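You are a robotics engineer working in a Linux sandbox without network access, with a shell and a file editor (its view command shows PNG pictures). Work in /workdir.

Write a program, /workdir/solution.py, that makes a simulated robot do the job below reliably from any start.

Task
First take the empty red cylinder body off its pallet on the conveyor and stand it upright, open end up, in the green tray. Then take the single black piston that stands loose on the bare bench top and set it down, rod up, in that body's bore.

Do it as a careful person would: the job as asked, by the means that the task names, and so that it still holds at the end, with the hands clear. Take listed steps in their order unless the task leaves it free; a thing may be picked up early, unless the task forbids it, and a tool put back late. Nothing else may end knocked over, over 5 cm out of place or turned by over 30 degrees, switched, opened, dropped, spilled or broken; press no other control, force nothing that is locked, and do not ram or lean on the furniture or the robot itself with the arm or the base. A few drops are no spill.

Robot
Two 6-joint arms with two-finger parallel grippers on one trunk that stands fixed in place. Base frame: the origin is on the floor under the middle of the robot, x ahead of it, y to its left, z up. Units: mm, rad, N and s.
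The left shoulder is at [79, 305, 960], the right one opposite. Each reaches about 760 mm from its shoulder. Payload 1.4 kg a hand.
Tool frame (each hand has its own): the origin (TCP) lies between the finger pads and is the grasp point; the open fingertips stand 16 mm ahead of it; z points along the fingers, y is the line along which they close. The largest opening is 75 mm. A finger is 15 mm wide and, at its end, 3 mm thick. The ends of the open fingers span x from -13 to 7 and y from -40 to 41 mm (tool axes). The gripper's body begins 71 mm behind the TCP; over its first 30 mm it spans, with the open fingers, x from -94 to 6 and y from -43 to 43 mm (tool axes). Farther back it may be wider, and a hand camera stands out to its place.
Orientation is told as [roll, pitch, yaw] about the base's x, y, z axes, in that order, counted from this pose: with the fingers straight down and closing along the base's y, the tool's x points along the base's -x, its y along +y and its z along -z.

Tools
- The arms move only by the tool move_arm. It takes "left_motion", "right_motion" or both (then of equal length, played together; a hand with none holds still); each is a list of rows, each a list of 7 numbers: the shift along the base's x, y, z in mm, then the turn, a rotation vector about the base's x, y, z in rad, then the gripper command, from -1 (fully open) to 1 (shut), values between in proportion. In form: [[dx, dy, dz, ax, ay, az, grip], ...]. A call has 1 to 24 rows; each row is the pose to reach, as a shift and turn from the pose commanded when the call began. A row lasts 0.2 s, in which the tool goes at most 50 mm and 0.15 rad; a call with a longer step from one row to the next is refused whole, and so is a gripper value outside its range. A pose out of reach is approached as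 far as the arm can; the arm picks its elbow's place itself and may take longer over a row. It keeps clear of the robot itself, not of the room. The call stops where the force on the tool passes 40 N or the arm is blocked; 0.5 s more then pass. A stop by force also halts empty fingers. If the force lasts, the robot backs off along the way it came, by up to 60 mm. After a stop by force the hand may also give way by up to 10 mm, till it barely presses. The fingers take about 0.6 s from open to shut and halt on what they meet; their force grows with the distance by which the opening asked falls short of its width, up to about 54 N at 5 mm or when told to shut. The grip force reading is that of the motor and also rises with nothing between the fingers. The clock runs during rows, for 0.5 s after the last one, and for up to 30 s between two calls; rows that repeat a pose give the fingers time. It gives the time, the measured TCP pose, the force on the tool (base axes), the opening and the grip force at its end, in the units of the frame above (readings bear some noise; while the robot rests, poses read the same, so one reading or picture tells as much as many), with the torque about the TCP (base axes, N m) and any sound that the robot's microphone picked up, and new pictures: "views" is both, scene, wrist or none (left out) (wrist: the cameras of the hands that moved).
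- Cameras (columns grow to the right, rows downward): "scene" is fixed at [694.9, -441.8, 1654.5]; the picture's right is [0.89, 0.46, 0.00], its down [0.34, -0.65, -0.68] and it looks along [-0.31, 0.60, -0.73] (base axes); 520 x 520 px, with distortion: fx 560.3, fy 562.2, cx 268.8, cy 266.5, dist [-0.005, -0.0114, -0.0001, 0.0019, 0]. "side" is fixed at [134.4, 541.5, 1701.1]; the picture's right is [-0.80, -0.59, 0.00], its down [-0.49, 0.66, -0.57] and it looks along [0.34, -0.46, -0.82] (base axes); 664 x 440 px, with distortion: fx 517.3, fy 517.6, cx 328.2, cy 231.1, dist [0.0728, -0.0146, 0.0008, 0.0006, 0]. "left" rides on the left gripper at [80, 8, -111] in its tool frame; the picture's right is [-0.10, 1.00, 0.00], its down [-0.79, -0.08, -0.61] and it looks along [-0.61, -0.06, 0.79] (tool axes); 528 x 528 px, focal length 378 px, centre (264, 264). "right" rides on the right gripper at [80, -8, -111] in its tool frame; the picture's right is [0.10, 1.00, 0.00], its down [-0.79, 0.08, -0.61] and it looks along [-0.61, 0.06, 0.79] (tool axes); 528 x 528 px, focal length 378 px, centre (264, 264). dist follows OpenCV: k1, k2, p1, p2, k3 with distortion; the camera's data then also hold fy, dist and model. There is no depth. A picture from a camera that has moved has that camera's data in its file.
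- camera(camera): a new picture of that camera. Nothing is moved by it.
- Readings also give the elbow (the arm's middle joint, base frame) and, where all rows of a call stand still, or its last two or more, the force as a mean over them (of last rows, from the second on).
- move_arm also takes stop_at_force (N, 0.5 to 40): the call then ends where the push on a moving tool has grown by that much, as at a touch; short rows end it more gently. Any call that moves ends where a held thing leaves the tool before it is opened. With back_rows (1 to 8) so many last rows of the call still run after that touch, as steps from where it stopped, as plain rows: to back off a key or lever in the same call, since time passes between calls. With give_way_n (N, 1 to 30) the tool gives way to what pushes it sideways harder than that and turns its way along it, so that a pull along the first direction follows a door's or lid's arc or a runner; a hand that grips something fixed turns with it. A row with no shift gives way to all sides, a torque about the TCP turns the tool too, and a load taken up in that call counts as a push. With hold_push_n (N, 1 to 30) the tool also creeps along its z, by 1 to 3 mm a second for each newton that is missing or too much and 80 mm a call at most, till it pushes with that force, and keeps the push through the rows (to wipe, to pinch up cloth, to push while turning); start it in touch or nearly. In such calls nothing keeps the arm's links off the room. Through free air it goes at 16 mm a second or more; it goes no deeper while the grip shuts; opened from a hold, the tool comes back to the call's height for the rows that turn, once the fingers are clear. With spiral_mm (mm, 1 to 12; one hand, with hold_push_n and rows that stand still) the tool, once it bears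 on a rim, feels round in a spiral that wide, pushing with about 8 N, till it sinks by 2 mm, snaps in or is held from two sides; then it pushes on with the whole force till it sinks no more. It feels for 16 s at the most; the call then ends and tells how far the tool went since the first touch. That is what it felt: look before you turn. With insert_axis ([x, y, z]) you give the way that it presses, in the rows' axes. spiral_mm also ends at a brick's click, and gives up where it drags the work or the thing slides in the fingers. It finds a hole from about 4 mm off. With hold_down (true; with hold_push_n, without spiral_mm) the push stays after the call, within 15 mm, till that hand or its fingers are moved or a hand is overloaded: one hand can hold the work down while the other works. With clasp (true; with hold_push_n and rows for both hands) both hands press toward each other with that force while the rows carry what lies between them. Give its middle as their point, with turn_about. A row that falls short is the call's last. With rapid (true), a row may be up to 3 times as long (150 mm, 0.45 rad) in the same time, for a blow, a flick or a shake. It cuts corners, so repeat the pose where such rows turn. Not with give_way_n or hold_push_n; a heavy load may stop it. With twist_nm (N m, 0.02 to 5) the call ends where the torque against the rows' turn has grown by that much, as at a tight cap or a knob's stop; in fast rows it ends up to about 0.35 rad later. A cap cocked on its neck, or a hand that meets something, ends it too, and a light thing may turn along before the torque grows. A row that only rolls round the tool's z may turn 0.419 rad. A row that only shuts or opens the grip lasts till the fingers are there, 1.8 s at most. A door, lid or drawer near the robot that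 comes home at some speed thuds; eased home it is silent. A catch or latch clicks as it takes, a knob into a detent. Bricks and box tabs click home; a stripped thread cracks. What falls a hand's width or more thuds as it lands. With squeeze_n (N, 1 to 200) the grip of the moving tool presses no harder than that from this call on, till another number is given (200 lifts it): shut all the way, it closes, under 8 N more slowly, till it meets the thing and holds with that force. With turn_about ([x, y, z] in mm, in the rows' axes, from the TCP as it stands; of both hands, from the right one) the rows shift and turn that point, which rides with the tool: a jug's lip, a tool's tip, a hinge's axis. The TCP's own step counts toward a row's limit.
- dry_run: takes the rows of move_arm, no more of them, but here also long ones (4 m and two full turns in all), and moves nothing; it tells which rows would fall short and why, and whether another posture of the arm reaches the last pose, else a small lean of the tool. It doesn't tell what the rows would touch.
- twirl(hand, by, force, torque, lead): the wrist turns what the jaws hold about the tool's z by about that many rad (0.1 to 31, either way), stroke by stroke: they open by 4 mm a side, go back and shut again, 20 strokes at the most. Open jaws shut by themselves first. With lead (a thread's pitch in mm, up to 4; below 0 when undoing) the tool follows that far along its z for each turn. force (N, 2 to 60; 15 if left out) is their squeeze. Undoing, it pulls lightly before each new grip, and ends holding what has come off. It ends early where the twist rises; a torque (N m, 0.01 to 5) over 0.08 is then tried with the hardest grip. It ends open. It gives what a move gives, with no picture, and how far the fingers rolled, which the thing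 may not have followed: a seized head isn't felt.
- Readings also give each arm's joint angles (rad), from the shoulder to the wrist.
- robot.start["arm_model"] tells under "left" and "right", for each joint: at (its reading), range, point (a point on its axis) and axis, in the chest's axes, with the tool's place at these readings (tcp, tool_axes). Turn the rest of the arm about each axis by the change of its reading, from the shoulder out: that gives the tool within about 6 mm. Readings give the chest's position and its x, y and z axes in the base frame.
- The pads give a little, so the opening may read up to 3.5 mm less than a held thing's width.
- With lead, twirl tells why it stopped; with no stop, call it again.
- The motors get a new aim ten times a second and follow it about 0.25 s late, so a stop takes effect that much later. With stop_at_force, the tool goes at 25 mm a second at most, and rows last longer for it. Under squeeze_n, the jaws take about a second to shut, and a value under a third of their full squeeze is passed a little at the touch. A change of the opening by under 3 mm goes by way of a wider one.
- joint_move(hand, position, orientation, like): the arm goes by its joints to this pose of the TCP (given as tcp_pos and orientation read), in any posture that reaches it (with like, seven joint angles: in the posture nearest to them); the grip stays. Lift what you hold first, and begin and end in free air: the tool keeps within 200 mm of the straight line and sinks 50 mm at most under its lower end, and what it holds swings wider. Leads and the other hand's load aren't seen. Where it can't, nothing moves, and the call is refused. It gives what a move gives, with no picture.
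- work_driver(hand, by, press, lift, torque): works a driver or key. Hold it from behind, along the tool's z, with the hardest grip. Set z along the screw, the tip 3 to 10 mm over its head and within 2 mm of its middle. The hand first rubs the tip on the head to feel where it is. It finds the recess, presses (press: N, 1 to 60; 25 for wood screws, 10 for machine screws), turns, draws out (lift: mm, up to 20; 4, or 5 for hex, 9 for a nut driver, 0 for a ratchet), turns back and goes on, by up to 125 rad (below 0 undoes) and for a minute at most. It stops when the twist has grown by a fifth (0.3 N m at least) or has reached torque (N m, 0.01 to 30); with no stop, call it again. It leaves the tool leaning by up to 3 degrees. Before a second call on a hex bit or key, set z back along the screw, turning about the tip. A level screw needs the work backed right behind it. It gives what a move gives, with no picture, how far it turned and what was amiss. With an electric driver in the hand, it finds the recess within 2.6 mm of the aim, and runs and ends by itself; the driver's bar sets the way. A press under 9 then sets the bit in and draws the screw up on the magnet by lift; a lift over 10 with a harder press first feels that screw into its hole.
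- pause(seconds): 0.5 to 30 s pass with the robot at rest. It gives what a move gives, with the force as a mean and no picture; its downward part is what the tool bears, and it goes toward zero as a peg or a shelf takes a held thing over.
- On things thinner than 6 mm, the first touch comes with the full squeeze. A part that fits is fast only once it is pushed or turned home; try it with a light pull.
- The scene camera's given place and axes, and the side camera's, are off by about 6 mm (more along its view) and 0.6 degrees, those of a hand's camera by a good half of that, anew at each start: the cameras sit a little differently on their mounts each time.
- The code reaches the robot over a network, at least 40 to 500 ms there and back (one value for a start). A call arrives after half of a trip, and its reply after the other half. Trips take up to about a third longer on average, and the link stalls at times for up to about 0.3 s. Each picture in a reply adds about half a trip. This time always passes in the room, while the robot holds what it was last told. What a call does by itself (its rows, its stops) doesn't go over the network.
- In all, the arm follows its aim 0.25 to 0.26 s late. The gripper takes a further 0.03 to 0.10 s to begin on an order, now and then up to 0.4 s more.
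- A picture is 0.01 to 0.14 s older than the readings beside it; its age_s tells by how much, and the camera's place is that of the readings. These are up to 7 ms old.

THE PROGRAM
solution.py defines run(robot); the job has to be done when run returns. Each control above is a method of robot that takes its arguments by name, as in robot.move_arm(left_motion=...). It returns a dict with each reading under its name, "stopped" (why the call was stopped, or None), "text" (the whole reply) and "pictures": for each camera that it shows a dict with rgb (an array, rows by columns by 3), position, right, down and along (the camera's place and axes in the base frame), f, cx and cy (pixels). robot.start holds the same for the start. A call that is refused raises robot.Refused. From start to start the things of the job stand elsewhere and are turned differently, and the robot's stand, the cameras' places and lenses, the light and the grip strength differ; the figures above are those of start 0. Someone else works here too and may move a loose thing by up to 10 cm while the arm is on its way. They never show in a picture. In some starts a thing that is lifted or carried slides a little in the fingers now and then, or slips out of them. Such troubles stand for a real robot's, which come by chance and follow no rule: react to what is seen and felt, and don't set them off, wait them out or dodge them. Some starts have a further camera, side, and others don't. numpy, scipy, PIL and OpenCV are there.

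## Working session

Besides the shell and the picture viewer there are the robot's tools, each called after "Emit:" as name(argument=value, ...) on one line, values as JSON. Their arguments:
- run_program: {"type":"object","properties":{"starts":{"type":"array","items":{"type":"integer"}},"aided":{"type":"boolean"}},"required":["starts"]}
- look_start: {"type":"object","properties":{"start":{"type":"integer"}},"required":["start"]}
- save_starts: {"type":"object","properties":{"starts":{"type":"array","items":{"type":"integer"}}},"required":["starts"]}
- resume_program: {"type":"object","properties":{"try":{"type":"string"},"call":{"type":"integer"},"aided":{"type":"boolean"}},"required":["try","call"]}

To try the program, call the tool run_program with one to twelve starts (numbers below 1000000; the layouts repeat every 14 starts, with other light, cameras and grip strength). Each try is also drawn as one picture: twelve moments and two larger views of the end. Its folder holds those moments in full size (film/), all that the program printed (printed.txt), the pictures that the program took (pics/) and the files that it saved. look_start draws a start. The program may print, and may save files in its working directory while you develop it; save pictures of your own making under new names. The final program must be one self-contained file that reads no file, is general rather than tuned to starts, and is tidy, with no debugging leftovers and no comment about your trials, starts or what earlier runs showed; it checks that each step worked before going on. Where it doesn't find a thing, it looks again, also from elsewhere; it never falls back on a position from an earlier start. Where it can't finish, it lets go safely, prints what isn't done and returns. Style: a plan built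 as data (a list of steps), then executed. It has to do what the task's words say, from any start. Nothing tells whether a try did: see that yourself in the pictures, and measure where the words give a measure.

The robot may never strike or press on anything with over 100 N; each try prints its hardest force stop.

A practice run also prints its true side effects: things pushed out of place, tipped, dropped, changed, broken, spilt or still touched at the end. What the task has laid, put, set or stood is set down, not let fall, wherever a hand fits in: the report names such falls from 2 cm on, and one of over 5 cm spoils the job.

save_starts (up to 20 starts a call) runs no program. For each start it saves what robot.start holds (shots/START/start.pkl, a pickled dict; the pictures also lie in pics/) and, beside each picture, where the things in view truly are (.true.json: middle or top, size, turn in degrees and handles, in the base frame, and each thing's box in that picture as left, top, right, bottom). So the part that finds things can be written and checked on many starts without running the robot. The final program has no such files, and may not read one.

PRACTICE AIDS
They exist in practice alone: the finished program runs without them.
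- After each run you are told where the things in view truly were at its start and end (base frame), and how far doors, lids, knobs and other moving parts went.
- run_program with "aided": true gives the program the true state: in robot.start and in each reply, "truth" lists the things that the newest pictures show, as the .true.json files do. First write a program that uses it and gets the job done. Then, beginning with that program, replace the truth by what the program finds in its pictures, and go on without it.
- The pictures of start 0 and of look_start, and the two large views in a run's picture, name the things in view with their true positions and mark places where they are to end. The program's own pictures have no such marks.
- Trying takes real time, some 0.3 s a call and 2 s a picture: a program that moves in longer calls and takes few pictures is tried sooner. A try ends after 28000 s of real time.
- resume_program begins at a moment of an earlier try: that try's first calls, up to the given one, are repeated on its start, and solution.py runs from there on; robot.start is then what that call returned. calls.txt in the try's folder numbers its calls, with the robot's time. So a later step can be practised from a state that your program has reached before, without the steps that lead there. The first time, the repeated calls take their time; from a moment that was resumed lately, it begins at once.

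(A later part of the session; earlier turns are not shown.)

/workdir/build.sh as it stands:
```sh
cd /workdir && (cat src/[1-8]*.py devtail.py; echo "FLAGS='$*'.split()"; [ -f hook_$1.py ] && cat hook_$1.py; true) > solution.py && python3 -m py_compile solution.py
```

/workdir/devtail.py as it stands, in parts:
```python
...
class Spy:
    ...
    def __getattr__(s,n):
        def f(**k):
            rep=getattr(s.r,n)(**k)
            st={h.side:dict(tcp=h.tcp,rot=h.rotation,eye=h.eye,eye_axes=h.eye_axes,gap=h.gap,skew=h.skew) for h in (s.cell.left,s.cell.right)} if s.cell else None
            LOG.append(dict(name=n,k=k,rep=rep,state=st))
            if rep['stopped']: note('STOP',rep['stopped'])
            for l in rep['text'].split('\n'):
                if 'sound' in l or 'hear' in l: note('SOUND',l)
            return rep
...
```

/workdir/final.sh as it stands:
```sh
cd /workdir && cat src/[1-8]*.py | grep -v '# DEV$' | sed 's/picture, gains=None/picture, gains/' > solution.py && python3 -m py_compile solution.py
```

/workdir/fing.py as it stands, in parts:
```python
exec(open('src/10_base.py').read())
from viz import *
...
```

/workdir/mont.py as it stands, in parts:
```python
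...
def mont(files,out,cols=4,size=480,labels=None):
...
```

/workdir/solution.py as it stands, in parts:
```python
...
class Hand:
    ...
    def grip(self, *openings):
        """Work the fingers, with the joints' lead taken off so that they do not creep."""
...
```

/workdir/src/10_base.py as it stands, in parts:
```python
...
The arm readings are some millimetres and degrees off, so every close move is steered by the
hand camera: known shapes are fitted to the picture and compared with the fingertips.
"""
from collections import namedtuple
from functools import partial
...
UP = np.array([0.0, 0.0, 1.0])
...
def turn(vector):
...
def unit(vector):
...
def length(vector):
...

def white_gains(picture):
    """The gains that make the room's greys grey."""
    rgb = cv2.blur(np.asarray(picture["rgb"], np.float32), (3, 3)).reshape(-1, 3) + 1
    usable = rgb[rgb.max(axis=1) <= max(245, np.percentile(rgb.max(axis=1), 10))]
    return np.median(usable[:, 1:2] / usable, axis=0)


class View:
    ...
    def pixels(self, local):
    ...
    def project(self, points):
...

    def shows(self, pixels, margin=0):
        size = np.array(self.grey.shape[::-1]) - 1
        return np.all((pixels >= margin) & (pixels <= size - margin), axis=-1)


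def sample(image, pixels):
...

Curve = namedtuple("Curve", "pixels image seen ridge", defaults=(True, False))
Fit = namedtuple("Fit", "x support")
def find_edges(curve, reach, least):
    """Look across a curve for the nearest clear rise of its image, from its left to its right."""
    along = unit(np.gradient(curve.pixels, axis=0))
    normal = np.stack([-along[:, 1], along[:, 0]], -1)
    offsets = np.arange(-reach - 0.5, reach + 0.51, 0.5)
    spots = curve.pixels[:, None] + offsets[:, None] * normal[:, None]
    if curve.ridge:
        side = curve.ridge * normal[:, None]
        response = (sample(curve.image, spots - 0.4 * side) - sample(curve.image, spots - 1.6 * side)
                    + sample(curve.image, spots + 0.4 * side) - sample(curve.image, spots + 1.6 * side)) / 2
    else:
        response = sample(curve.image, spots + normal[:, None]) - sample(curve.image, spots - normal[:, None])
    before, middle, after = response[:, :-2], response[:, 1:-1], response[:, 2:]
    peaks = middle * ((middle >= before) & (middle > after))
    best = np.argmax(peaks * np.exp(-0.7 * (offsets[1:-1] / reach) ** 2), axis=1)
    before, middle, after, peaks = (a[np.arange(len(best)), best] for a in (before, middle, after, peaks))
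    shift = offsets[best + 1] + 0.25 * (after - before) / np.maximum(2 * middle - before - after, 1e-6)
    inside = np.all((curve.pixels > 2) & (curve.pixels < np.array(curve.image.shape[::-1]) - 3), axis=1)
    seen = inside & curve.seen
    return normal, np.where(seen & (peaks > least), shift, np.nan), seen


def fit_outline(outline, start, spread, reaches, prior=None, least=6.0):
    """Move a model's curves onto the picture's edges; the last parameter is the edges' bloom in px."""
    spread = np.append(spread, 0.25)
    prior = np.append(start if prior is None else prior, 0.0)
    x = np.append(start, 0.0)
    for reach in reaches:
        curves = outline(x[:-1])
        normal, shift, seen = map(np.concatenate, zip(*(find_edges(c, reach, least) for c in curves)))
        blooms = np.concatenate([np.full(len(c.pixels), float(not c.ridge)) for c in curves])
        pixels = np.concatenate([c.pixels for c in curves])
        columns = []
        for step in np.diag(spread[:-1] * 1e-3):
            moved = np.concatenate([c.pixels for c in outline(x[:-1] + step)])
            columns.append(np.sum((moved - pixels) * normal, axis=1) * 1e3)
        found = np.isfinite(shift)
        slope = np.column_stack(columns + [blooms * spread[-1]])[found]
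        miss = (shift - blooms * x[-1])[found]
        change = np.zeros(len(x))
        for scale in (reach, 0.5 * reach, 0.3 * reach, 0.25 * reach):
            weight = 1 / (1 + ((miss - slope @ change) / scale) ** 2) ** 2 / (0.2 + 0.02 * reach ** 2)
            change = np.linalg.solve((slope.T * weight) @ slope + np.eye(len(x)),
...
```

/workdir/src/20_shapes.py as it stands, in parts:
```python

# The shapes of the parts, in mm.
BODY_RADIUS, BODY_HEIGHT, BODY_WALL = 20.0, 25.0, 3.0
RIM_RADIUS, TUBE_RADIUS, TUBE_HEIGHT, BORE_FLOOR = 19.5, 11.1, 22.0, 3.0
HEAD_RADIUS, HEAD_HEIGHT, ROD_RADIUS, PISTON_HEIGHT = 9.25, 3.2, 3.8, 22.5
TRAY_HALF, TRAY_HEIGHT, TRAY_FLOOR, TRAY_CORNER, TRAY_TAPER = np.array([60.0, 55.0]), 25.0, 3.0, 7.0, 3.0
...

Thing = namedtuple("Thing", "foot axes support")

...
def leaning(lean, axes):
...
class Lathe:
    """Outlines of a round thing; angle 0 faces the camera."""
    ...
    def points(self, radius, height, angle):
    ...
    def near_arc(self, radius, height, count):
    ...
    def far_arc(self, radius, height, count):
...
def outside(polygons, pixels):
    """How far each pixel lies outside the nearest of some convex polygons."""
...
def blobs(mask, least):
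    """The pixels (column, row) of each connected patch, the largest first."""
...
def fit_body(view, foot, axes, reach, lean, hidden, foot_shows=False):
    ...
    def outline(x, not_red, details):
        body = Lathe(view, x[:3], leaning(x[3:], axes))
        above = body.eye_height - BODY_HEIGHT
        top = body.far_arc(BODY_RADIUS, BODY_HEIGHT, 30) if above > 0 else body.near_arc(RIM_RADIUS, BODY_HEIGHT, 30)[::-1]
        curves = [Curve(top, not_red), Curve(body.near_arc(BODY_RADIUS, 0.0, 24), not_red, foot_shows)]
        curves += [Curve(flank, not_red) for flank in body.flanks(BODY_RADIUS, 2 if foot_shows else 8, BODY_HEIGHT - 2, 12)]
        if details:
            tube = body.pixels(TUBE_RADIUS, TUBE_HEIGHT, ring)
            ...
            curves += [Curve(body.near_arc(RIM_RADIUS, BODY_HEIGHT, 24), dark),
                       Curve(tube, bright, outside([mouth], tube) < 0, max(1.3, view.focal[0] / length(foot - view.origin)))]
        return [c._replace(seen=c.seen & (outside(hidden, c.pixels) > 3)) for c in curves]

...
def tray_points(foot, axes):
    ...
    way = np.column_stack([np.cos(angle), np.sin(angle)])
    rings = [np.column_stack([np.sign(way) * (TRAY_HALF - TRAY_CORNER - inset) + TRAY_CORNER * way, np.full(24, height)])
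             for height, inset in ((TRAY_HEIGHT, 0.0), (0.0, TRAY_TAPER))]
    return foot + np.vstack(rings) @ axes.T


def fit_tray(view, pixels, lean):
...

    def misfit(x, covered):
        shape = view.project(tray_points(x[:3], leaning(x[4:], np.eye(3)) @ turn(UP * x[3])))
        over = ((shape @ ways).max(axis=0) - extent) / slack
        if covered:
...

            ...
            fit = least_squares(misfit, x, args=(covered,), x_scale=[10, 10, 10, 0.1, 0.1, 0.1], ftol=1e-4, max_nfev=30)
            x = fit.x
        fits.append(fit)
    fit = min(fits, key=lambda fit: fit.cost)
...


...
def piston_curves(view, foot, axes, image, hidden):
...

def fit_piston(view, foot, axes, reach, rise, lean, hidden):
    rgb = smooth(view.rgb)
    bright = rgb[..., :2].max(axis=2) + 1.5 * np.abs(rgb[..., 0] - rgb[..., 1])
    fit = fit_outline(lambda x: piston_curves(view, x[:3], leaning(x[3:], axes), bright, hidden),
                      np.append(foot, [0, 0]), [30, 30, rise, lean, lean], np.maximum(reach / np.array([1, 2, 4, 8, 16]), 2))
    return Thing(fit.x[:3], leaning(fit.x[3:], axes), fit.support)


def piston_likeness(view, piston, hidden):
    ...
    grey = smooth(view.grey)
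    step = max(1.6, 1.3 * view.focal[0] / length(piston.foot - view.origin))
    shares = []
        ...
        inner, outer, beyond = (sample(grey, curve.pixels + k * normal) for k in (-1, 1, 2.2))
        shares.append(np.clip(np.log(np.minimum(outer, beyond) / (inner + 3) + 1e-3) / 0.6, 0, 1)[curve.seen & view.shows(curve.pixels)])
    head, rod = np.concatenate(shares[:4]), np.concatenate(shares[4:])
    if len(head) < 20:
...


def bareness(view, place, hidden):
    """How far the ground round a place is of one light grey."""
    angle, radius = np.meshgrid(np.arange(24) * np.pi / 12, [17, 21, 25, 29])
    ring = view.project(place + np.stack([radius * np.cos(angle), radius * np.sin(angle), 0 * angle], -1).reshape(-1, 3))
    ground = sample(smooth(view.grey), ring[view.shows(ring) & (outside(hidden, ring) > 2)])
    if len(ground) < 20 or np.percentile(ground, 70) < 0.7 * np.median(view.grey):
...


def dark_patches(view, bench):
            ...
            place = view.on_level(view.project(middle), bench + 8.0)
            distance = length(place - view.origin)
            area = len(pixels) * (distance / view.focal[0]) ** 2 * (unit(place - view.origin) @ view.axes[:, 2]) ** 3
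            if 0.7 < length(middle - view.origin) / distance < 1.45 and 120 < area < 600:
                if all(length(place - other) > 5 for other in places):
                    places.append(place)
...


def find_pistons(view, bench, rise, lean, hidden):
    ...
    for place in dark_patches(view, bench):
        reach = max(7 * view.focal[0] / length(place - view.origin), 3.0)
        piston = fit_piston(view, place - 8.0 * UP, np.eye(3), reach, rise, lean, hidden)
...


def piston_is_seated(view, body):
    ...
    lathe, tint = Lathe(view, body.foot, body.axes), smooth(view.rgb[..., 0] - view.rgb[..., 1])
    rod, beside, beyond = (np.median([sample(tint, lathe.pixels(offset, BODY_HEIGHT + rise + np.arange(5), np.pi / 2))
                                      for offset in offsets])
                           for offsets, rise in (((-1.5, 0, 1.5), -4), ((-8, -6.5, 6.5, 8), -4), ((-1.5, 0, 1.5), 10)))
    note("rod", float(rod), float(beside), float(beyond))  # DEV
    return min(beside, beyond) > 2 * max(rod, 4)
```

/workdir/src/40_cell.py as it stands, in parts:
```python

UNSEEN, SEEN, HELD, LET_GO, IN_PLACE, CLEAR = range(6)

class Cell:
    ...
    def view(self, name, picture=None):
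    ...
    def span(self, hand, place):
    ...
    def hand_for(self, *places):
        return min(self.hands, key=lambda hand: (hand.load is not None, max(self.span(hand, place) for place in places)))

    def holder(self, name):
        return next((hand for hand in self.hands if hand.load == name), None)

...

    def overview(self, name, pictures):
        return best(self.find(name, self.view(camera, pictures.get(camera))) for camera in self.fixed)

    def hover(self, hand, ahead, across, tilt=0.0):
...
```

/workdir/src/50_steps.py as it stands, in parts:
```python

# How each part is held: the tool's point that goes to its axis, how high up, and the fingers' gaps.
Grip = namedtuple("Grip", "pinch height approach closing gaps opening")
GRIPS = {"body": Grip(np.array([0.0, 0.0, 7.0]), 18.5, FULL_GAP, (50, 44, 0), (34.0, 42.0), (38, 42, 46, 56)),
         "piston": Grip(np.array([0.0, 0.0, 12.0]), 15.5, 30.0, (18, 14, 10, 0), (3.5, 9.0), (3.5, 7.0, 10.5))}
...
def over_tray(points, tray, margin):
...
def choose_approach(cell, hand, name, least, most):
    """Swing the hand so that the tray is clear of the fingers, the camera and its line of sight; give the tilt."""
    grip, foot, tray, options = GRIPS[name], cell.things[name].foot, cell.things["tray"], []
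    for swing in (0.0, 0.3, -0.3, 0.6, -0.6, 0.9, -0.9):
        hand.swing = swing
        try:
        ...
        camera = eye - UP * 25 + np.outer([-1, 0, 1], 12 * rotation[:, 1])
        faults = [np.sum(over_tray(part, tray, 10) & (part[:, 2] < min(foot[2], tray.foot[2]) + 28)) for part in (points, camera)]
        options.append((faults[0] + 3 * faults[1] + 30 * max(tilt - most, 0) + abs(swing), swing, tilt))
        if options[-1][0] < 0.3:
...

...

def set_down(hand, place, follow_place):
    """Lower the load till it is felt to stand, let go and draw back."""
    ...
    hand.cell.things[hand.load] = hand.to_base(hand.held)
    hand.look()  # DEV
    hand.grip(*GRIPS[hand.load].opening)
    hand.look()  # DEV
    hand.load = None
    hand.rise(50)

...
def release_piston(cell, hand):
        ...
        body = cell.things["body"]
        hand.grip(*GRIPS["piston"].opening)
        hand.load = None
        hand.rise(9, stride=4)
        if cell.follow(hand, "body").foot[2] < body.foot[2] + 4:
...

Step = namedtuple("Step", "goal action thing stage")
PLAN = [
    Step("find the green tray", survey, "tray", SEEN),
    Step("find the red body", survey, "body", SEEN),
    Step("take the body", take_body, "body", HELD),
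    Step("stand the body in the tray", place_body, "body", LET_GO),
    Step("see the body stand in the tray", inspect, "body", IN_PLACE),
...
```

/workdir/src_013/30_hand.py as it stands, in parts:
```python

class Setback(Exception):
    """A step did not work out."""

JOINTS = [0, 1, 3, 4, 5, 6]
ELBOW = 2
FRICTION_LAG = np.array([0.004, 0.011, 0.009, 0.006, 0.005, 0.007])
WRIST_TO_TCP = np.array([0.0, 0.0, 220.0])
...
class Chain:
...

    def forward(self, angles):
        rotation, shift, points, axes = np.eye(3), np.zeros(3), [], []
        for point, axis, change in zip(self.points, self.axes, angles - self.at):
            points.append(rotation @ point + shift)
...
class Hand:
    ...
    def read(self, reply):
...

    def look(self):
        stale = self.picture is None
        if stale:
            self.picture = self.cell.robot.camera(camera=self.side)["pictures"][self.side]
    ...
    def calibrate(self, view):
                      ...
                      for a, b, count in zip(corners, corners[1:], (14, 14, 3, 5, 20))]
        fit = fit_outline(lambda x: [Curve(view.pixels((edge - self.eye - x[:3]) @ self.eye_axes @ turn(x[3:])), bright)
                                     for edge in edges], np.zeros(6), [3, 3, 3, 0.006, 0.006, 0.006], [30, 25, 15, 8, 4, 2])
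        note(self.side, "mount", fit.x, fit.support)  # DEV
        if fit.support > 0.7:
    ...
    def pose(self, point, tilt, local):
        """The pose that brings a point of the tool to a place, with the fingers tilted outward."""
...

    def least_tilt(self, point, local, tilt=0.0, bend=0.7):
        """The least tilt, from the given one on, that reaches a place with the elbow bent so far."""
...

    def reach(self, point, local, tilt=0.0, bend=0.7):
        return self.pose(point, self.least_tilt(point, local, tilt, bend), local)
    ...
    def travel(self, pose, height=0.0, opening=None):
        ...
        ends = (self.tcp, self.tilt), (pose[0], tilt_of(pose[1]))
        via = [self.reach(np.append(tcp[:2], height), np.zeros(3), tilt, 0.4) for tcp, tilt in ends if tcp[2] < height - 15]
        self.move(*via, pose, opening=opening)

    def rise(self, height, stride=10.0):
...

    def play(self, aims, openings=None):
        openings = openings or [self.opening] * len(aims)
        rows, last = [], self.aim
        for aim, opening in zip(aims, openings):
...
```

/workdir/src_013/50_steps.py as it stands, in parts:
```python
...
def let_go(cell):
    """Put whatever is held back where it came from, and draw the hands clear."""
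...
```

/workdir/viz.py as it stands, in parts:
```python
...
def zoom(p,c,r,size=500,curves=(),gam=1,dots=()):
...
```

```bash
cd /workdir && cp -r src src_018 && python3 - <<'E'
def edit(p,pairs):
    s=open(p).read()
    for a,b in pairs:
        assert s.count(a)==1,(p,a,s.count(a))
        s=s.replace(a,b)
    open(p,'w').write(s)
edit('src/10_base.py',[
('''hand camera: known shapes are fitted to the picture and compared with the fingertips.
''','''hand camera: known shapes are fitted to the picture and compared with the fingertips.
The steps of the job are listed in PLAN, at the end. Units: mm and rad.
'''),
('''def white_gains(picture):''','''# ---- Pictures and edges ----

def white_gains(picture):'''),
('''Curve = namedtuple''','''# A model's curve in the picture: an edge of `image`, or a bright line `ridge` px wide; `seen` masks its points.
Curve = namedtuple'''),
('''    best = np.argmax(peaks * np.exp(-0.7 * (offsets[1:-1] / reach) ** 2), axis=1)
    before, middle, after, peaks = (a[np.arange(len(best)), best] for a in (before, middle, after, peaks))
    shift = offsets[best + 1]''','''    chosen = np.argmax(peaks * np.exp(-0.7 * (offsets[1:-1] / reach) ** 2), axis=1)
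    before, middle, after, peaks = (a[np.arange(len(chosen)), chosen] for a in (before, middle, after, peaks))
    shift = offsets[chosen + 1]'''),
('''    """Move a model's curves onto the picture's edges; the last parameter is the edges' bloom in px."""''',
'''    """Move a model's curves onto the picture's edges, in one round for each reach (px).

    The edges' bloom is fitted along with the model. The support is the share of points that met an edge.
    """'''),
])
edit('src/20_shapes.py',[
('''# The shapes of the parts, in mm.
''','''# ---- The parts' shapes, and how to find them ----

'''),
('''Thing = namedtuple''','''# The middle of a thing's underside, its axes as columns, and how well the picture bears it out (0 to 1).
Thing = namedtuple'''),
('''        above = body.eye_height - BODY_HEIGHT
        top = body.far_arc(BODY_RADIUS, BODY_HEIGHT, 30) if above > 0 else body.near_arc(RIM_RADIUS, BODY_HEIGHT, 30)[::-1]
        curves = [Curve(top, not_red), Curve(body.near_arc(BODY_RADIUS, 0.0, 24), not_red, foot_shows)]
        curves += [Curve(flank, not_red) for flank in body.flanks(BODY_RADIUS, 2 if foot_shows else 8, BODY_HEIGHT - 2, 12)]
''','''        if body.eye_height > BODY_HEIGHT:
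            top = body.far_arc(BODY_RADIUS, BODY_HEIGHT, 30)
        else:
            top = body.near_arc(RIM_RADIUS, BODY_HEIGHT, 30)[::-1]
        flanks = body.flanks(BODY_RADIUS, 2 if foot_shows else 8, BODY_HEIGHT - 2, 12)
        curves = [Curve(edge, not_red) for edge in (top, *flanks)]
        curves.append(Curve(body.near_arc(BODY_RADIUS, 0.0, 24), not_red, foot_shows))
'''),
('''outside([mouth], tube) < 0, max(1.3, view.focal[0] / length(foot - view.origin)))]''','''outside([mouth], tube) < 0, max(1.3, view.scale(foot)))]'''),
('''    rings = [np.column_stack([np.sign(way) * (TRAY_HALF - TRAY_CORNER - inset) + TRAY_CORNER * way, np.full(24, height)])
             for height, inset in ((TRAY_HEIGHT, 0.0), (0.0, TRAY_TAPER))]
''','''    rim = np.sign(way) * (TRAY_HALF - TRAY_CORNER) + TRAY_CORNER * way
    rings = [np.column_stack([rim - np.sign(way) * inset, np.full(24, height)])
             for height, inset in ((TRAY_HEIGHT, 0.0), (0.0, TRAY_TAPER))]
'''),
('''    def misfit(x, covered):
        shape = view.project(tray_points(x[:3], leaning(x[4:], np.eye(3)) @ turn(UP * x[3])))
''','''    def pose(x):
        return x[:3], leaning(x[4:], np.eye(3)) @ turn(UP * x[3])

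    def misfit(x, covered):
        shape = view.project(tray_points(*pose(x)))
'''),
('''    x = fit.x
    return Thing(x[:3], leaning(x[4:], np.eye(3)) @ turn(UP * x[3]), min''','''    return Thing(*pose(fit.x), min'''),
('''    fit = fit_outline(lambda x: piston_curves(view, x[:3], leaning(x[3:], axes), bright, hidden),
                      np.append(foot, [0, 0]), [30, 30, rise, lean, lean], np.maximum(reach / np.array([1, 2, 4, 8, 16]), 2))
''','''    reaches = np.maximum(reach / 2 ** np.arange(5), 2)
    fit = fit_outline(lambda x: piston_curves(view, x[:3], leaning(x[3:], axes), bright, hidden),
                      np.append(foot, [0, 0]), [30, 30, rise, lean, lean], reaches)
'''),
('''def fit_piston(view, foot, axes, reach, rise, lean, hidden):
''','''def fit_piston(view, foot, axes, reach, rise, lean, hidden):
    """Fit the piston's silhouette; rise and lean tell how unsure its height and its axis are."""
'''),
('''1.3 * view.focal[0] / length(piston.foot - view.origin))''','''1.3 * view.scale(piston.foot))'''),
('''        shares.append(np.clip(np.log(np.minimum(outer, beyond) / (inner + 3) + 1e-3) / 0.6, 0, 1)[curve.seen & view.shows(curve.pixels)])
''','''        contrast = np.log(np.minimum(outer, beyond) / (inner + 3) + 1e-3)
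        shares.append(np.clip(contrast / 0.6, 0, 1)[curve.seen & view.shows(curve.pixels)])
'''),
('''    angle, radius = np.meshgrid(np.arange(24) * np.pi / 12, [17, 21, 25, 29])
    ring = view.project(place + np.stack([radius * np.cos(angle), radius * np.sin(angle), 0 * angle], -1).reshape(-1, 3))
''','''    lathe = Lathe(view, place, np.eye(3))
    ring = np.vstack([lathe.pixels(radius, 0.0, np.arange(24) * np.pi / 12) for radius in (17, 21, 25, 29)])
'''),
('''max(7 * view.focal[0] / length(place - view.origin), 3.0)''','''max(7 * view.scale(place), 3.0)'''),
('''            distance = length(place - view.origin)
            area = len(pixels) * (distance / view.focal[0]) ** 2 * (unit(place - view.origin) @ view.axes[:, 2]) ** 3
            if 0.7 < length(middle - view.origin) / distance < 1.45 and 120 < area < 600:
''','''            area = len(pixels) / view.scale(place) ** 2 * (unit(place - view.origin) @ view.axes[:, 2]) ** 3
            if 0.7 < view.scale(place) / view.scale(middle) < 1.45 and 120 < area < 600:
'''),
('''    rod, beside, beyond = (np.median([sample(tint, lathe.pixels(offset, BODY_HEIGHT + rise + np.arange(5), np.pi / 2))
                                      for offset in offsets])
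                           for offsets, rise in (((-1.5, 0, 1.5), -4), ((-8, -6.5, 6.5, 8), -4), ((-1.5, 0, 1.5), 10)))
''','''
    def redness(offsets, rise):
        heights = BODY_HEIGHT + rise + np.arange(5)
        return np.median([sample(tint, lathe.pixels(offset, heights, np.pi / 2)) for offset in offsets])

    rod, beside, beyond = redness((-1.5, 0, 1.5), -4), redness((-8, -6.5, 6.5, 8), -4), redness((-1.5, 0, 1.5), 10)
'''),
])
edit('src/10_base.py',[('''    def shows(self''','''    def scale(self, point):
        """About how many px a mm covers at a point."""
        return self.focal[0] / length(point - self.origin)

    def shows(self'''),
('''    def shows(self, pixels, margin=0):
        size = np.array(self.grey.shape[::-1]) - 1
        return np.all((pixels >= margin) & (pixels <= size - margin), axis=-1)
''','''    def shows(self, pixels):
        return np.all((pixels >= 0) & (pixels <= np.array(self.grey.shape[::-1]) - 1), axis=-1)
''')])
edit('src/30_hand.py',[
('''class Setback''','''# ---- The arms ----

class Setback'''),
('''JOINTS = [0, 1, 3, 4, 5, 6]
ELBOW = 2
''','''JOINTS = [0, 1, 3, 4, 5, 6]  # of the seven readings, those that move
ELBOW = 2
'''),
('''    def look(self):
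''','''    def look(self):
        """The view of the hand's camera from where the hand now is."""
'''),
('''        fit = fit_outline(lambda x: [Curve(view.pixels((edge - self.eye - x[:3]) @ self.eye_axes @ turn(x[3:])), bright)
                                     for edge in edges], np.zeros(6), [3, 3, 3, 0.006, 0.006, 0.006], [30, 25, 15, 8, 4, 2])
''','''
        def outline(x):
            eye, eye_axes = self.eye + x[:3], self.eye_axes @ turn(x[3:])
            return [Curve(view.pixels((edge - eye) @ eye_axes), bright) for edge in edges]

        fit = fit_outline(outline, np.zeros(6), [3, 3, 3, 0.006, 0.006, 0.006], [30, 25, 15, 8, 4, 2])
'''),
('''        via = [self.reach(np.append(tcp[:2], height), np.zeros(3), tilt, 0.4) for tcp, tilt in ends if tcp[2] < height - 15]
''','''        via = [self.reach(np.append(tcp[:2], height), np.zeros(3), tilt, 0.4)
               for tcp, tilt in ends if tcp[2] < height - 15]
'''),
('''    def play(self, aims, openings=None):
''','''    def play(self, aims, openings=None):
        """Send a list of joint angles to the robot as rows of tool poses."""
'''),
('''    def forward(self, angles):
''','''    def forward(self, angles):
        """The TCP, the tool's axes and the Jacobian."""
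'''),
("def least_tilt(self, point, local, tilt=0.0, bend=0.7)","def least_tilt(self, point, local, tilt, bend=0.7)"),
("def reach(self, point, local, tilt=0.0, bend=0.7)","def reach(self, point, local, tilt, bend=0.7)"),
])
edit('src/40_cell.py',[
('''UNSEEN, SEEN''','''# ---- What is known of the workplace ----

UNSEEN, SEEN'''),
('''        return min(self.hands, key=lambda hand: (hand.load is not None, max(self.span(hand, place) for place in places)))
''','''        return min(self.hands, key=lambda hand: max(self.span(hand, place) for place in places))
'''),
('''        return next((hand for hand in self.hands if hand.load == name), None)''','''        return next(hand for hand in self.hands if hand.load == name)'''),
('''    def overview(self, name, pictures):
''','''    def overview(self, name, pictures):
        """The best sighting by the fixed cameras; pictures that are not given are taken."""
'''),
])
edit('src/50_steps.py',[
('''# How each part is held: the tool's point that goes to its axis, how high up, and the fingers' gaps.
''','''# ---- The steps ----

# How each part is held: the tool's point that goes to its axis, how high up, and the fingers' gaps
# on the approach, while closing, when holding it and while opening.
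'''),
('''        faults = [np.sum(over_tray(part, tray, 10) & (part[:, 2] < min(foot[2], tray.foot[2]) + 28)) for part in (points, camera)]
''','''        faults = [np.sum(over_tray(part, tray, 10) & (part[:, 2] < rim)) for part in (points, camera)]
'''),
('''cell.things["tray"], []
''','''cell.things["tray"], []
    rim = min(foot[2], tray.foot[2]) + TRAY_HEIGHT + 3
'''),
('''Step = namedtuple''','''# ---- The plan ----

# Each step brings its thing to a stage.
Step = namedtuple'''),
])
E
sh final.sh; awk 'length>120' solution.py; wc -l solution.py; grep -n "note(\|DEV\|open(" solution.py; python3 - <<'E'
import re,ast
s=open('solution.py').read();t=ast.parse(s)
names={n.name for n in ast.walk(t) if isinstance(n,(ast.FunctionDef,ast.ClassDef))}|{n.id for n in ast.walk(t) if isinstance(n,ast.Name) and isinstance(n.ctx,ast.Store)}|{n.attr for n in ast.walk(t) if isinstance(n,ast.Attribute) and isinstance(n.ctx,ast.Store)}
print('used once:',[n for n in names if len(re.findall(r'\b'+n+r'\b',s))<2])
E
grep -n "self.right\|cell.right\|cell.left\|self.left" solution.py; sed -n '/^# ---- The plan/,$p' solution.py
```

```text
1115 solution.py
used once: ['BORE_FLOOR', 'run']
717:        self.hands = self.left, self.right = Hand(self, "left"), Hand(self, "right")
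719:        self.ceiling = self.left.chain.points[1, 2] + 80.0
# ---- The plan ----

# Each step brings its thing to a stage.
Step = namedtuple("Step", "goal action thing stage")
PLAN = [
    Step("find the green tray", survey, "tray", SEEN),
    Step("find the red body", survey, "body", SEEN),
    Step("take the body", take_body, "body", HELD),
    Step("stand the body in the tray", place_body, "body", LET_GO),
    Step("see the body stand in the tray", inspect, "body", IN_PLACE),
    Step("find the loose piston", survey, "piston", SEEN),
    Step("take the piston", take_piston, "piston", HELD),
    Step("set the piston into the bore", insert_piston, "piston", LET_GO),
    Step("see the piston stand in the bore", inspect, "piston", IN_PLACE),
    Step("draw the hands clear", clear_hands, "piston", CLEAR),
]
MAX_SETBACKS = 8


def attempt(goal, action, cell, *arguments):
    try:
        action(cell, *arguments)
        return True
    except (Setback, cell.robot.Refused, ValueError, cv2.error) as trouble:
        print(f"Could not {goal}: {trouble}.")
        return False


def run(robot):
    """Always do the first step of the plan whose result does not hold yet."""
    cell, setbacks, due = Cell(robot), 0, PLAN
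    while due and setbacks < MAX_SETBACKS:
        step = due[0]
        if attempt(step.goal, step.action, cell, step.thing):
            cell.stage[step.thing] = step.stage
        else:
            setbacks += 1
            attempt("back off", back_off, cell)
        due = [step for step in PLAN if cell.stage[step.thing] < step.stage]
    if due:
        attempt("put back what is held", put_back, cell)
        attempt("draw the hands clear", Cell.park, cell)
        print("Not done: " + "; ".join(step.goal for step in due) + ".")
    else:
        print("Done.")
```

```bash
cd /workdir && python3 - <<'E'
def edit(p,pairs):
    s=open(p).read()
    for a,b in pairs:
        assert s.count(a)==1,(p,a,s.count(a))
        s=s.replace(a,b)
    open(p,'w').write(s)
edit('src/20_shapes.py',[("TUBE_HEIGHT, BORE_FLOOR = 19.5, 11.1, 22.0, 3.0","TUBE_HEIGHT = 19.5, 11.1, 22.0  # the tube is the bore's wall")])
edit('src/40_cell.py',[("self.hands = self.left, self.right = ","self.hands = "),("self.ceiling = self.left.chain.points[1, 2] + 80.0","self.ceiling = self.hands[0].chain.points[1, 2] + 80.0  # the height for crossing the conveyor")])
edit('devtail.py',[("(s.cell.left,s.cell.right)","s.cell.hands")])
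edit('src/50_steps.py',[
('''def set_down(hand''','''def let_go(hand, name):
    hand.grip(*GRIPS[name].opening)
    hand.load, hand.cell.stage[name] = None, LET_GO


def set_down(hand'''),
('''    hand.look()  # DEV
    hand.grip(*GRIPS[hand.load].opening)
    hand.look()  # DEV
    hand.load = None
''','''    let_go(hand, hand.load)
'''),
('''        hand.grip(*GRIPS["piston"].opening)
        hand.load = None
''','''        let_go(hand, "piston")
'''),
])
E
sh final.sh; wc -l solution.py; md5sum solution.py; cp solution.py final_a.py
```

```text
1118 solution.py
f7e922237a95ee57b0d288b8112fae6a  solution.py
```

Emit:
run_program(starts=[5000,5001,5002,5003,5004,5005,5006,5007,5008,5009,5010,5011])

```text
start 5000: the program ran to its end; ended at 95 s after 65 calls; force stops 0; side effects: none; picture: runs/019_start5000/film.png
truly, at the start (base frame, mm): wide-bore cylinder body middle [681.0, 118.0, 972.0], turned 10.0 degrees; good tray top [417.0, -106.0, 793.0], turned 19.0 degrees; wide piston middle [469.0, -215.0, 801.0], turned 33.0 degrees; pallet body bore top [681.0, 118.0, 962.0], turned -90.0 degrees; parts tray middle [417.0, -106.0, 802.0], turned 19.0 degrees; fallen cylinder cap middle [716.0, -312.0, 795.0], turned -70.0 degrees
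truly, at the end (base frame, mm): wide-bore cylinder body middle [426.0, -104.0, 806.0], turned -26.0 degrees; good tray top [417.0, -106.0, 793.0], turned 19.0 degrees; wide piston middle [427.0, -104.0, 808.0], turned 46.0 degrees; pallet body bore top [426.0, -104.0, 797.0], turned -126.0 degrees; parts tray middle [417.0, -106.0, 802.0], turned 19.0 degrees
truly, parts that move: left clamp knob turns from 0 (shut) to 90 (open) degrees: 0 at the start, 0 to 0 on the way, 0 at the end
Done.

start 5001: the program ran to its end; ended at 96 s after 67 calls; force stops 0; side effects: none; picture: runs/019_start5001/film.png
truly, at the start (base frame, mm): wide-bore cylinder body middle [681.0, 118.0, 972.0], turned 10.0 degrees; good tray top [388.0, -154.0, 793.0], turned 78.0 degrees; wide piston middle [530.0, -181.0, 801.0], turned 95.0 degrees; pallet body bore top [681.0, 118.0, 962.0], turned -90.0 degrees; parts tray middle [388.0, -154.0, 802.0], turned 78.0 degrees; fallen cylinder cap middle [716.0, -312.0, 795.0], turned -70.0 degrees
truly, at the end (base frame, mm): wide-bore cylinder body middle [391.0, -161.0, 806.0], turned -29.0 degrees; good tray top [388.0, -154.0, 793.0], turned 78.0 degrees; wide piston middle [391.0, -161.0, 808.0], turned 90.0 degrees; pallet body bore top [391.0, -161.0, 797.0], turned -129.0 degrees; parts tray middle [388.0, -154.0, 802.0], turned 78.0 degrees
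truly, parts that move: left clamp knob turns from 0 (shut) to 90 (open) degrees: 0 at the start, 0 to 0 on the way, 0 at the end; spring shuttle slides from 0 (shut) to 69 (open) mm: 0 at the start, 0 to 0 on the way, 0 at the end; station cabinet left door turns from 0 (shut) to 88 (open) degrees: 0 at the start, 0 to 0 on the way, 0 at the end
Done.

start 5002: the program ran to its end; ended at 127 s after 72 calls; force stops 0; side effects: none; picture: runs/019_start5002/film.png
truly, at the start (base frame, mm): wide-bore cylinder body middle [681.0, 218.0, 972.0], turned 10.0 degrees; good tray top [488.0, 45.0, 793.0], turned -170.0 degrees; wide piston middle [474.0, -201.0, 801.0], turned 155.0 degrees; pallet body bore top [681.0, 218.0, 962.0], turned -90.0 degrees; fallen cylinder cap middle [716.0, -212.0, 795.0], turned -70.0 degrees; parts tray middle [488.0, 45.0, 802.0], turned -170.0 degrees; workpiece pallet middle [734.0, 250.0, 947.0], turned -90.0 degrees; cap feed button middle [590.0, -645.0, 840.0], slid to -0.0 (shut 0.0, open 4.0); belt switch middle [653.0, -645.0, 849.0], turned to 0.0 degrees (shut -50.0, open 50.0); spring feed button middle [590.0, -697.0, 840.0], slid to -0.0 (shut 0.0, open 4.0)
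truly, at the end (base frame, mm): wide-bore cylinder body middle [494.0, 34.0, 806.0], turned -14.0 degrees; good tray top [490.0, 44.0, 793.0], turned -170.0 degrees; wide piston middle [494.0, 35.0, 808.0], turned 172.0 degrees; pallet body bore top [494.0, 34.0, 797.0], turned -114.0 degrees; cap feed button middle [590.0, -645.0, 840.0], slid to -0.0 (shut 0.0, open 4.0); workpiece pallet middle [735.0, 250.0, 947.0], turned -90.0 degrees; parts tray middle [490.0, 44.0, 802.0], turned -170.0 degrees
truly, parts that move: cap feed button slides from 0 (shut) to 4 (open) mm: -0 at the start, -0 to -0 on the way, -0 at the end; belt switch turns from -50 (shut) to 50 (open) degrees: 0 at the start, 0 to 0 on the way, 0 at the end; spring feed button slides from 0 (shut) to 4 (open) mm: -0 at the start, -0 to -0 on the way, -0 at the end; left clamp knob turns from 0 (shut) to 90 (open) degrees: 0 at the start, 0 to 0 on the way, 0 at the end; right clamp knob turns from 0 (shut) to 90 (open) degrees: 0 at the start, 0 to 0 on the way, 0 at the end; spring shuttle slides from 0 (shut) to 69 (open) mm: 0 at the start, 0 to 0 on the way, 0 at the end
Done.

start 5003: the program ran to its end; ended at 109 s after 60 calls; force stops 0; side effects: none; picture: runs/019_start5003/film.png
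truly, at the start (base frame, mm): wide-bore cylinder body middle [731.0, 68.0, 972.0], turned 10.0 degrees; good tray top [398.0, -161.0, 793.0], turned -18.0 degrees; wide piston middle [550.0, -206.0, 801.0], turned 85.0 degrees; pallet body bore top [731.0, 68.0, 962.0], turned -90.0 degrees; parts tray middle [398.0, -161.0, 802.0], turned -18.0 degrees; fallen cylinder cap middle [766.0, -362.0, 795.0], turned -70.0 degrees; workpiece pallet middle [784.0, 100.0, 947.0], turned -90.0 degrees
truly, at the end (base frame, mm): wide-bore cylinder body middle [405.0, -164.0, 806.0], turned -24.0 degrees; good tray top [399.0, -162.0, 793.0], turned -19.0 degrees; wide piston middle [405.0, -164.0, 808.0], turned 95.0 degrees; pallet body bore top [405.0, -164.0, 797.0], turned -124.0 degrees; parts tray middle [399.0, -162.0, 802.0], turned -19.0 degrees
truly, parts that move: station cabinet left door turns from 0 (shut) to 88 (open) degrees: 0 at the start, 0 to 0 on the way, 0 at the end
Done.

start 5004: the program ran to its end; ended at 106 s after 80 calls; force stops 0; side effects: none; picture: runs/019_start5004/film.png
truly, at the start (base frame, mm): wide-bore cylinder body middle [681.0, 218.0, 972.0], turned 10.0 degrees; good tray top [442.0, -86.0, 793.0], turned 13.0 degrees; wide piston middle [405.0, -185.0, 801.0], turned 47.0 degrees; pallet body bore top [681.0, 218.0, 962.0], turned -90.0 degrees; parts tray middle [442.0, -86.0, 802.0], turned 13.0 degrees; fallen cylinder cap middle [716.0, -212.0, 795.0], turned -70.0 degrees; workpiece pallet middle [734.0, 250.0, 947.0], turned -90.0 degrees; cap feed button middle [590.0, -645.0, 840.0], slid to -0.0 (shut 0.0, open 4.0); belt switch middle [653.0, -645.0, 849.0], turned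 to 0.0 degrees (shut -50.0, open 50.0); spring feed button middle [590.0, -697.0, 840.0], slid to -0.0 (shut 0.0, open 4.0)
truly, at the end (base frame, mm): wide-bore cylinder body middle [442.0, -86.0, 806.0], turned -26.0 degrees; good tray top [442.0, -86.0, 793.0], turned 13.0 degrees; wide piston middle [442.0, -86.0, 808.0], turned 52.0 degrees; pallet body bore top [442.0, -86.0, 797.0], turned -126.0 degrees; parts tray middle [442.0, -86.0, 802.0], turned 13.0 degrees; cap feed button middle [590.0, -645.0, 840.0], slid to -0.0 (shut 0.0, open 4.0); workpiece pallet middle [735.0, 250.0, 947.0], turned -90.0 degrees
truly, parts that move: cap feed button slides from 0 (shut) to 4 (open) mm: -0 at the start, -0 to -0 on the way, -0 at the end; belt switch turns from -50 (shut) to 50 (open) degrees: 0 at the start, 0 to 0 on the way, 0 at the end; spring feed button slides from 0 (shut) to 4 (open) mm: -0 at the start, -0 to -0 on the way, -0 at the end; right clamp knob turns from 0 (shut) to 90 (open) degrees: 0 at the start, 0 to 0 on the way, 0 at the end
Could not take the piston: the piston is no longer where it was.
Done.

start 5005: the program ran to its end; ended at 87 s after 60 calls; force stops 0; side effects: none; picture: runs/019_start5005/film.png
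truly, at the start (base frame, mm): wide-bore cylinder body middle [539.0, 282.0, 972.0], turned 55.0 degrees; good tray top [503.0, -105.0, 793.0], turned -65.0 degrees; wide piston middle [674.0, -202.0, 801.0], turned 103.0 degrees; pallet body bore top [539.0, 282.0, 962.0], turned -45.0 degrees; parts tray middle [503.0, -105.0, 802.0], turned -65.0 degrees; workpiece pallet middle [555.0, 343.0, 947.0], turned -45.0 degrees; workpiece pallet middle [677.0, 465.0, 947.0], turned -45.0 degrees
truly, at the end (base frame, mm): wide-bore cylinder body middle [507.0, -104.0, 806.0], turned 12.0 degrees; good tray top [503.0, -105.0, 793.0], turned -65.0 degrees; wide piston middle [507.0, -104.0, 808.0], turned 119.0 degrees; pallet body bore top [507.0, -104.0, 797.0], turned -88.0 degrees; workpiece pallet middle [555.0, 342.0, 947.0], turned -45.0 degrees; workpiece pallet middle [677.0, 465.0, 947.0], turned -45.0 degrees; parts tray middle [503.0, -105.0, 802.0], turned -65.0 degrees
Done.

start 5006: the program ran to its end; ended at 107 s after 71 calls; force stops 0; side effects: none; picture: runs/019_start5006/film.png
truly, at the start (base frame, mm): wide-bore cylinder body middle [731.0, 68.0, 972.0], turned 10.0 degrees; good tray top [394.0, -185.0, 793.0], turned 37.0 degrees; wide piston middle [540.0, -216.0, 801.0], turned -49.0 degrees; pallet body bore top [731.0, 68.0, 962.0], turned -90.0 degrees; parts tray middle [394.0, -185.0, 802.0], turned 37.0 degrees; fallen cylinder cap middle [766.0, -362.0, 795.0], turned -70.0 degrees; workpiece pallet middle [784.0, 100.0, 947.0], turned -90.0 degrees
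truly, at the end (base frame, mm): wide-bore cylinder body middle [395.0, -185.0, 806.0], turned -28.0 degrees; good tray top [395.0, -186.0, 793.0], turned 37.0 degrees; wide piston middle [395.0, -185.0, 808.0], turned -30.0 degrees; pallet body bore top [395.0, -185.0, 797.0], turned -128.0 degrees; parts tray middle [395.0, -186.0, 802.0], turned 37.0 degrees
truly, parts that move: left clamp knob turns from 0 (shut) to 90 (open) degrees: 0 at the start, 0 to 0 on the way, 0 at the end
Done.

start 5007: the program ran to its end; ended at 112 s after 70 calls; force stops 0; side effects: none; picture: runs/019_start5007/film.png
truly, at the start (base frame, mm): wide-bore cylinder body middle [539.0, 282.0, 972.0], turned 55.0 degrees; good tray top [493.0, -111.0, 793.0], turned 152.0 degrees; wide piston middle [634.0, -57.0, 801.0], turned -18.0 degrees; pallet body bore top [539.0, 282.0, 962.0], turned -45.0 degrees; parts tray middle [493.0, -111.0, 802.0], turned 152.0 degrees; workpiece pallet middle [555.0, 343.0, 947.0], turned -45.0 degrees; workpiece pallet middle [677.0, 465.0, 947.0], turned -45.0 degrees
truly, at the end (base frame, mm): wide-bore cylinder body middle [500.0, -105.0, 806.0], turned 13.0 degrees; good tray top [493.0, -111.0, 793.0], turned 152.0 degrees; wide piston middle [500.0, -105.0, 808.0], turned -21.0 degrees; pallet body bore top [500.0, -105.0, 797.0], turned -87.0 degrees; workpiece pallet middle [555.0, 343.0, 947.0], turned -45.0 degrees; workpiece pallet middle [677.0, 465.0, 947.0], turned -45.0 degrees; parts tray middle [493.0, -111.0, 802.0], turned 152.0 degrees
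truly, parts that move: left clamp knob turns from 0 (shut) to 90 (open) degrees: 0 at the start, 0 to 0 on the way, 0 at the end
Done.

start 5008: the program ran to its end; ended at 142 s after 84 calls; force stops 0; side effects: none; picture: runs/019_start5008/film.png
truly, at the start (base frame, mm): wide-bore cylinder body middle [681.0, 168.0, 972.0], turned 10.0 degrees; good tray top [444.0, -69.0, 793.0], turned 96.0 degrees; wide piston middle [479.0, -162.0, 801.0], turned 99.0 degrees; pallet body bore top [681.0, 168.0, 962.0], turned -90.0 degrees; parts tray middle [444.0, -69.0, 802.0], turned 96.0 degrees; fallen cylinder cap middle [716.0, -262.0, 795.0], turned -70.0 degrees; workpiece pallet middle [734.0, 200.0, 947.0], turned -90.0 degrees; cap feed button middle [590.0, -695.0, 840.0], slid to -0.0 (shut 0.0, open 4.0)
truly, at the end (base frame, mm): wide-bore cylinder body middle [444.0, -75.0, 806.0], turned -21.0 degrees; good tray top [446.0, -70.0, 793.0], turned 96.0 degrees; wide piston middle [444.0, -75.0, 808.0], turned 108.0 degrees; pallet body bore top [444.0, -75.0, 797.0], turned -121.0 degrees; parts tray middle [446.0, -70.0, 802.0], turned 96.0 degrees
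truly, parts that move: cap feed button slides from 0 (shut) to 4 (open) mm: -0 at the start, -0 to -0 on the way, -0 at the end; right clamp knob turns from 0 (shut) to 90 (open) degrees: 0 at the start, 0 to 0 on the way, 0 at the end
Could not take the piston: the piston is no longer where it was.
Done.

start 5009: the program ran to its end; ended at 121 s after 75 calls; force stops 0; side effects: none; picture: runs/019_start5009/film.png
truly, at the start (base frame, mm): wide-bore cylinder body middle [681.0, 168.0, 972.0], turned 10.0 degrees; good tray top [359.0, -8.0, 793.0], turned -60.0 degrees; wide piston middle [468.0, -294.0, 801.0], turned 169.0 degrees; pallet body bore top [681.0, 168.0, 962.0], turned -90.0 degrees; parts tray middle [359.0, -8.0, 802.0], turned -60.0 degrees; fallen cylinder cap middle [716.0, -262.0, 795.0], turned -70.0 degrees; workpiece pallet middle [734.0, 200.0, 947.0], turned -90.0 degrees; cap feed button middle [590.0, -695.0, 840.0], slid to -0.0 (shut 0.0, open 4.0)
truly, at the end (base frame, mm): wide-bore cylinder body middle [362.0, -10.0, 806.0], turned -26.0 degrees; good tray top [359.0, -8.0, 793.0], turned -61.0 degrees; wide piston middle [361.0, -10.0, 808.0], turned -123.0 degrees; pallet body bore top [362.0, -10.0, 797.0], turned -126.0 degrees; parts tray middle [359.0, -8.0, 802.0], turned -61.0 degrees
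truly, parts that move: cap feed button slides from 0 (shut) to 4 (open) mm: -0 at the start, -0 to -0 on the way, -0 at the end; right clamp knob turns from 0 (shut) to 90 (open) degrees: 0 at the start, 0 to 0 on the way, 0 at the end; spring shuttle slides from 0 (shut) to 69 (open) mm: 0 at the start, 0 to 0 on the way, 0 at the end; belt switch turns from -50 (shut) to 50 (open) degrees: 0 at the start, 0 to 0 on the way, 0 at the end
Could not take the piston: the piston is no longer where it was.
Done.

start 5010: the program ran to its end; ended at 108 s after 71 calls; force stops 0; side effects: none; picture: runs/019_start5010/film.png
truly, at the start (base frame, mm): wide-bore cylinder body middle [681.0, 68.0, 972.0], turned 10.0 degrees; good tray top [456.0, -101.0, 793.0], turned 129.0 degrees; wide piston middle [380.0, -215.0, 801.0], turned -168.0 degrees; pallet body bore top [681.0, 68.0, 962.0], turned -90.0 degrees; parts tray middle [456.0, -101.0, 802.0], turned 129.0 degrees; fallen cylinder cap middle [716.0, -362.0, 795.0], turned -70.0 degrees; workpiece pallet middle [734.0, 100.0, 947.0], turned -90.0 degrees
truly, at the end (base frame, mm): wide-bore cylinder body middle [462.0, -101.0, 806.0], turned -15.0 degrees; good tray top [457.0, -102.0, 793.0], turned 129.0 degrees; wide piston middle [462.0, -102.0, 808.0], turned -168.0 degrees; pallet body bore top [462.0, -101.0, 797.0], turned -115.0 degrees; parts tray middle [457.0, -102.0, 802.0], turned 129.0 degrees
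truly, parts that move: right clamp knob turns from 0 (shut) to 90 (open) degrees: 0 at the start, 0 to 0 on the way, 0 at the end
Could not take the piston: the piston is no longer where it was.
Done.

start 5011: the program ran to its end; ended at 110 s after 68 calls; force stops 0; side effects: none; picture: runs/019_start5011/film.png
truly, at the start (base frame, mm): wide-bore cylinder body middle [681.0, 118.0, 972.0], turned 10.0 degrees; good tray top [358.0, -130.0, 793.0], turned 57.0 degrees; wide piston middle [382.0, -238.0, 801.0], turned -6.0 degrees; pallet body bore top [681.0, 118.0, 962.0], turned -90.0 degrees; parts tray middle [358.0, -130.0, 802.0], turned 57.0 degrees; fallen cylinder cap middle [716.0, -312.0, 795.0], turned -70.0 degrees
truly, at the end (base frame, mm): wide-bore cylinder body middle [363.0, -134.0, 806.0], turned -26.0 degrees; good tray top [358.0, -130.0, 793.0], turned 57.0 degrees; wide piston middle [363.0, -134.0, 808.0], turned 20.0 degrees; pallet body bore top [363.0, -134.0, 797.0], turned -126.0 degrees; parts tray middle [358.0, -130.0, 802.0], turned 57.0 degrees
truly, parts that move: right clamp knob turns from 0 (shut) to 90 (open) degrees: 0 at the start, 0 to 0 on the way, 0 at the end
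Could not take the piston: the piston is no longer where it was.
Done.
```

```bash
cd /workdir && cat > ends.py <<'E'
from dev import *
ims=[];lab=[]
for d in sorted(sum((glob.glob(f'runs/{int(a):03d}_*') for a in sys.argv[1:]),[])):
    f=sorted(glob.glob(d+'/pics/*.png'))[-1];rgb=cv2.imread(f)[...,::-1].copy();r=rgb.astype(float)
    b=blobs(r[...,0]>1.5*r[...,1:].max(2)+6,50)[0]
    ims.append(zoom(rgb,(b.max(0)+b.min(0))/2,60,180,gam=.8));lab.append(d.split('start')[1])
mont(ims,'v/pv.png',6,180,lab)
E
python3 ends.py 19
```

```text
(no output)
```

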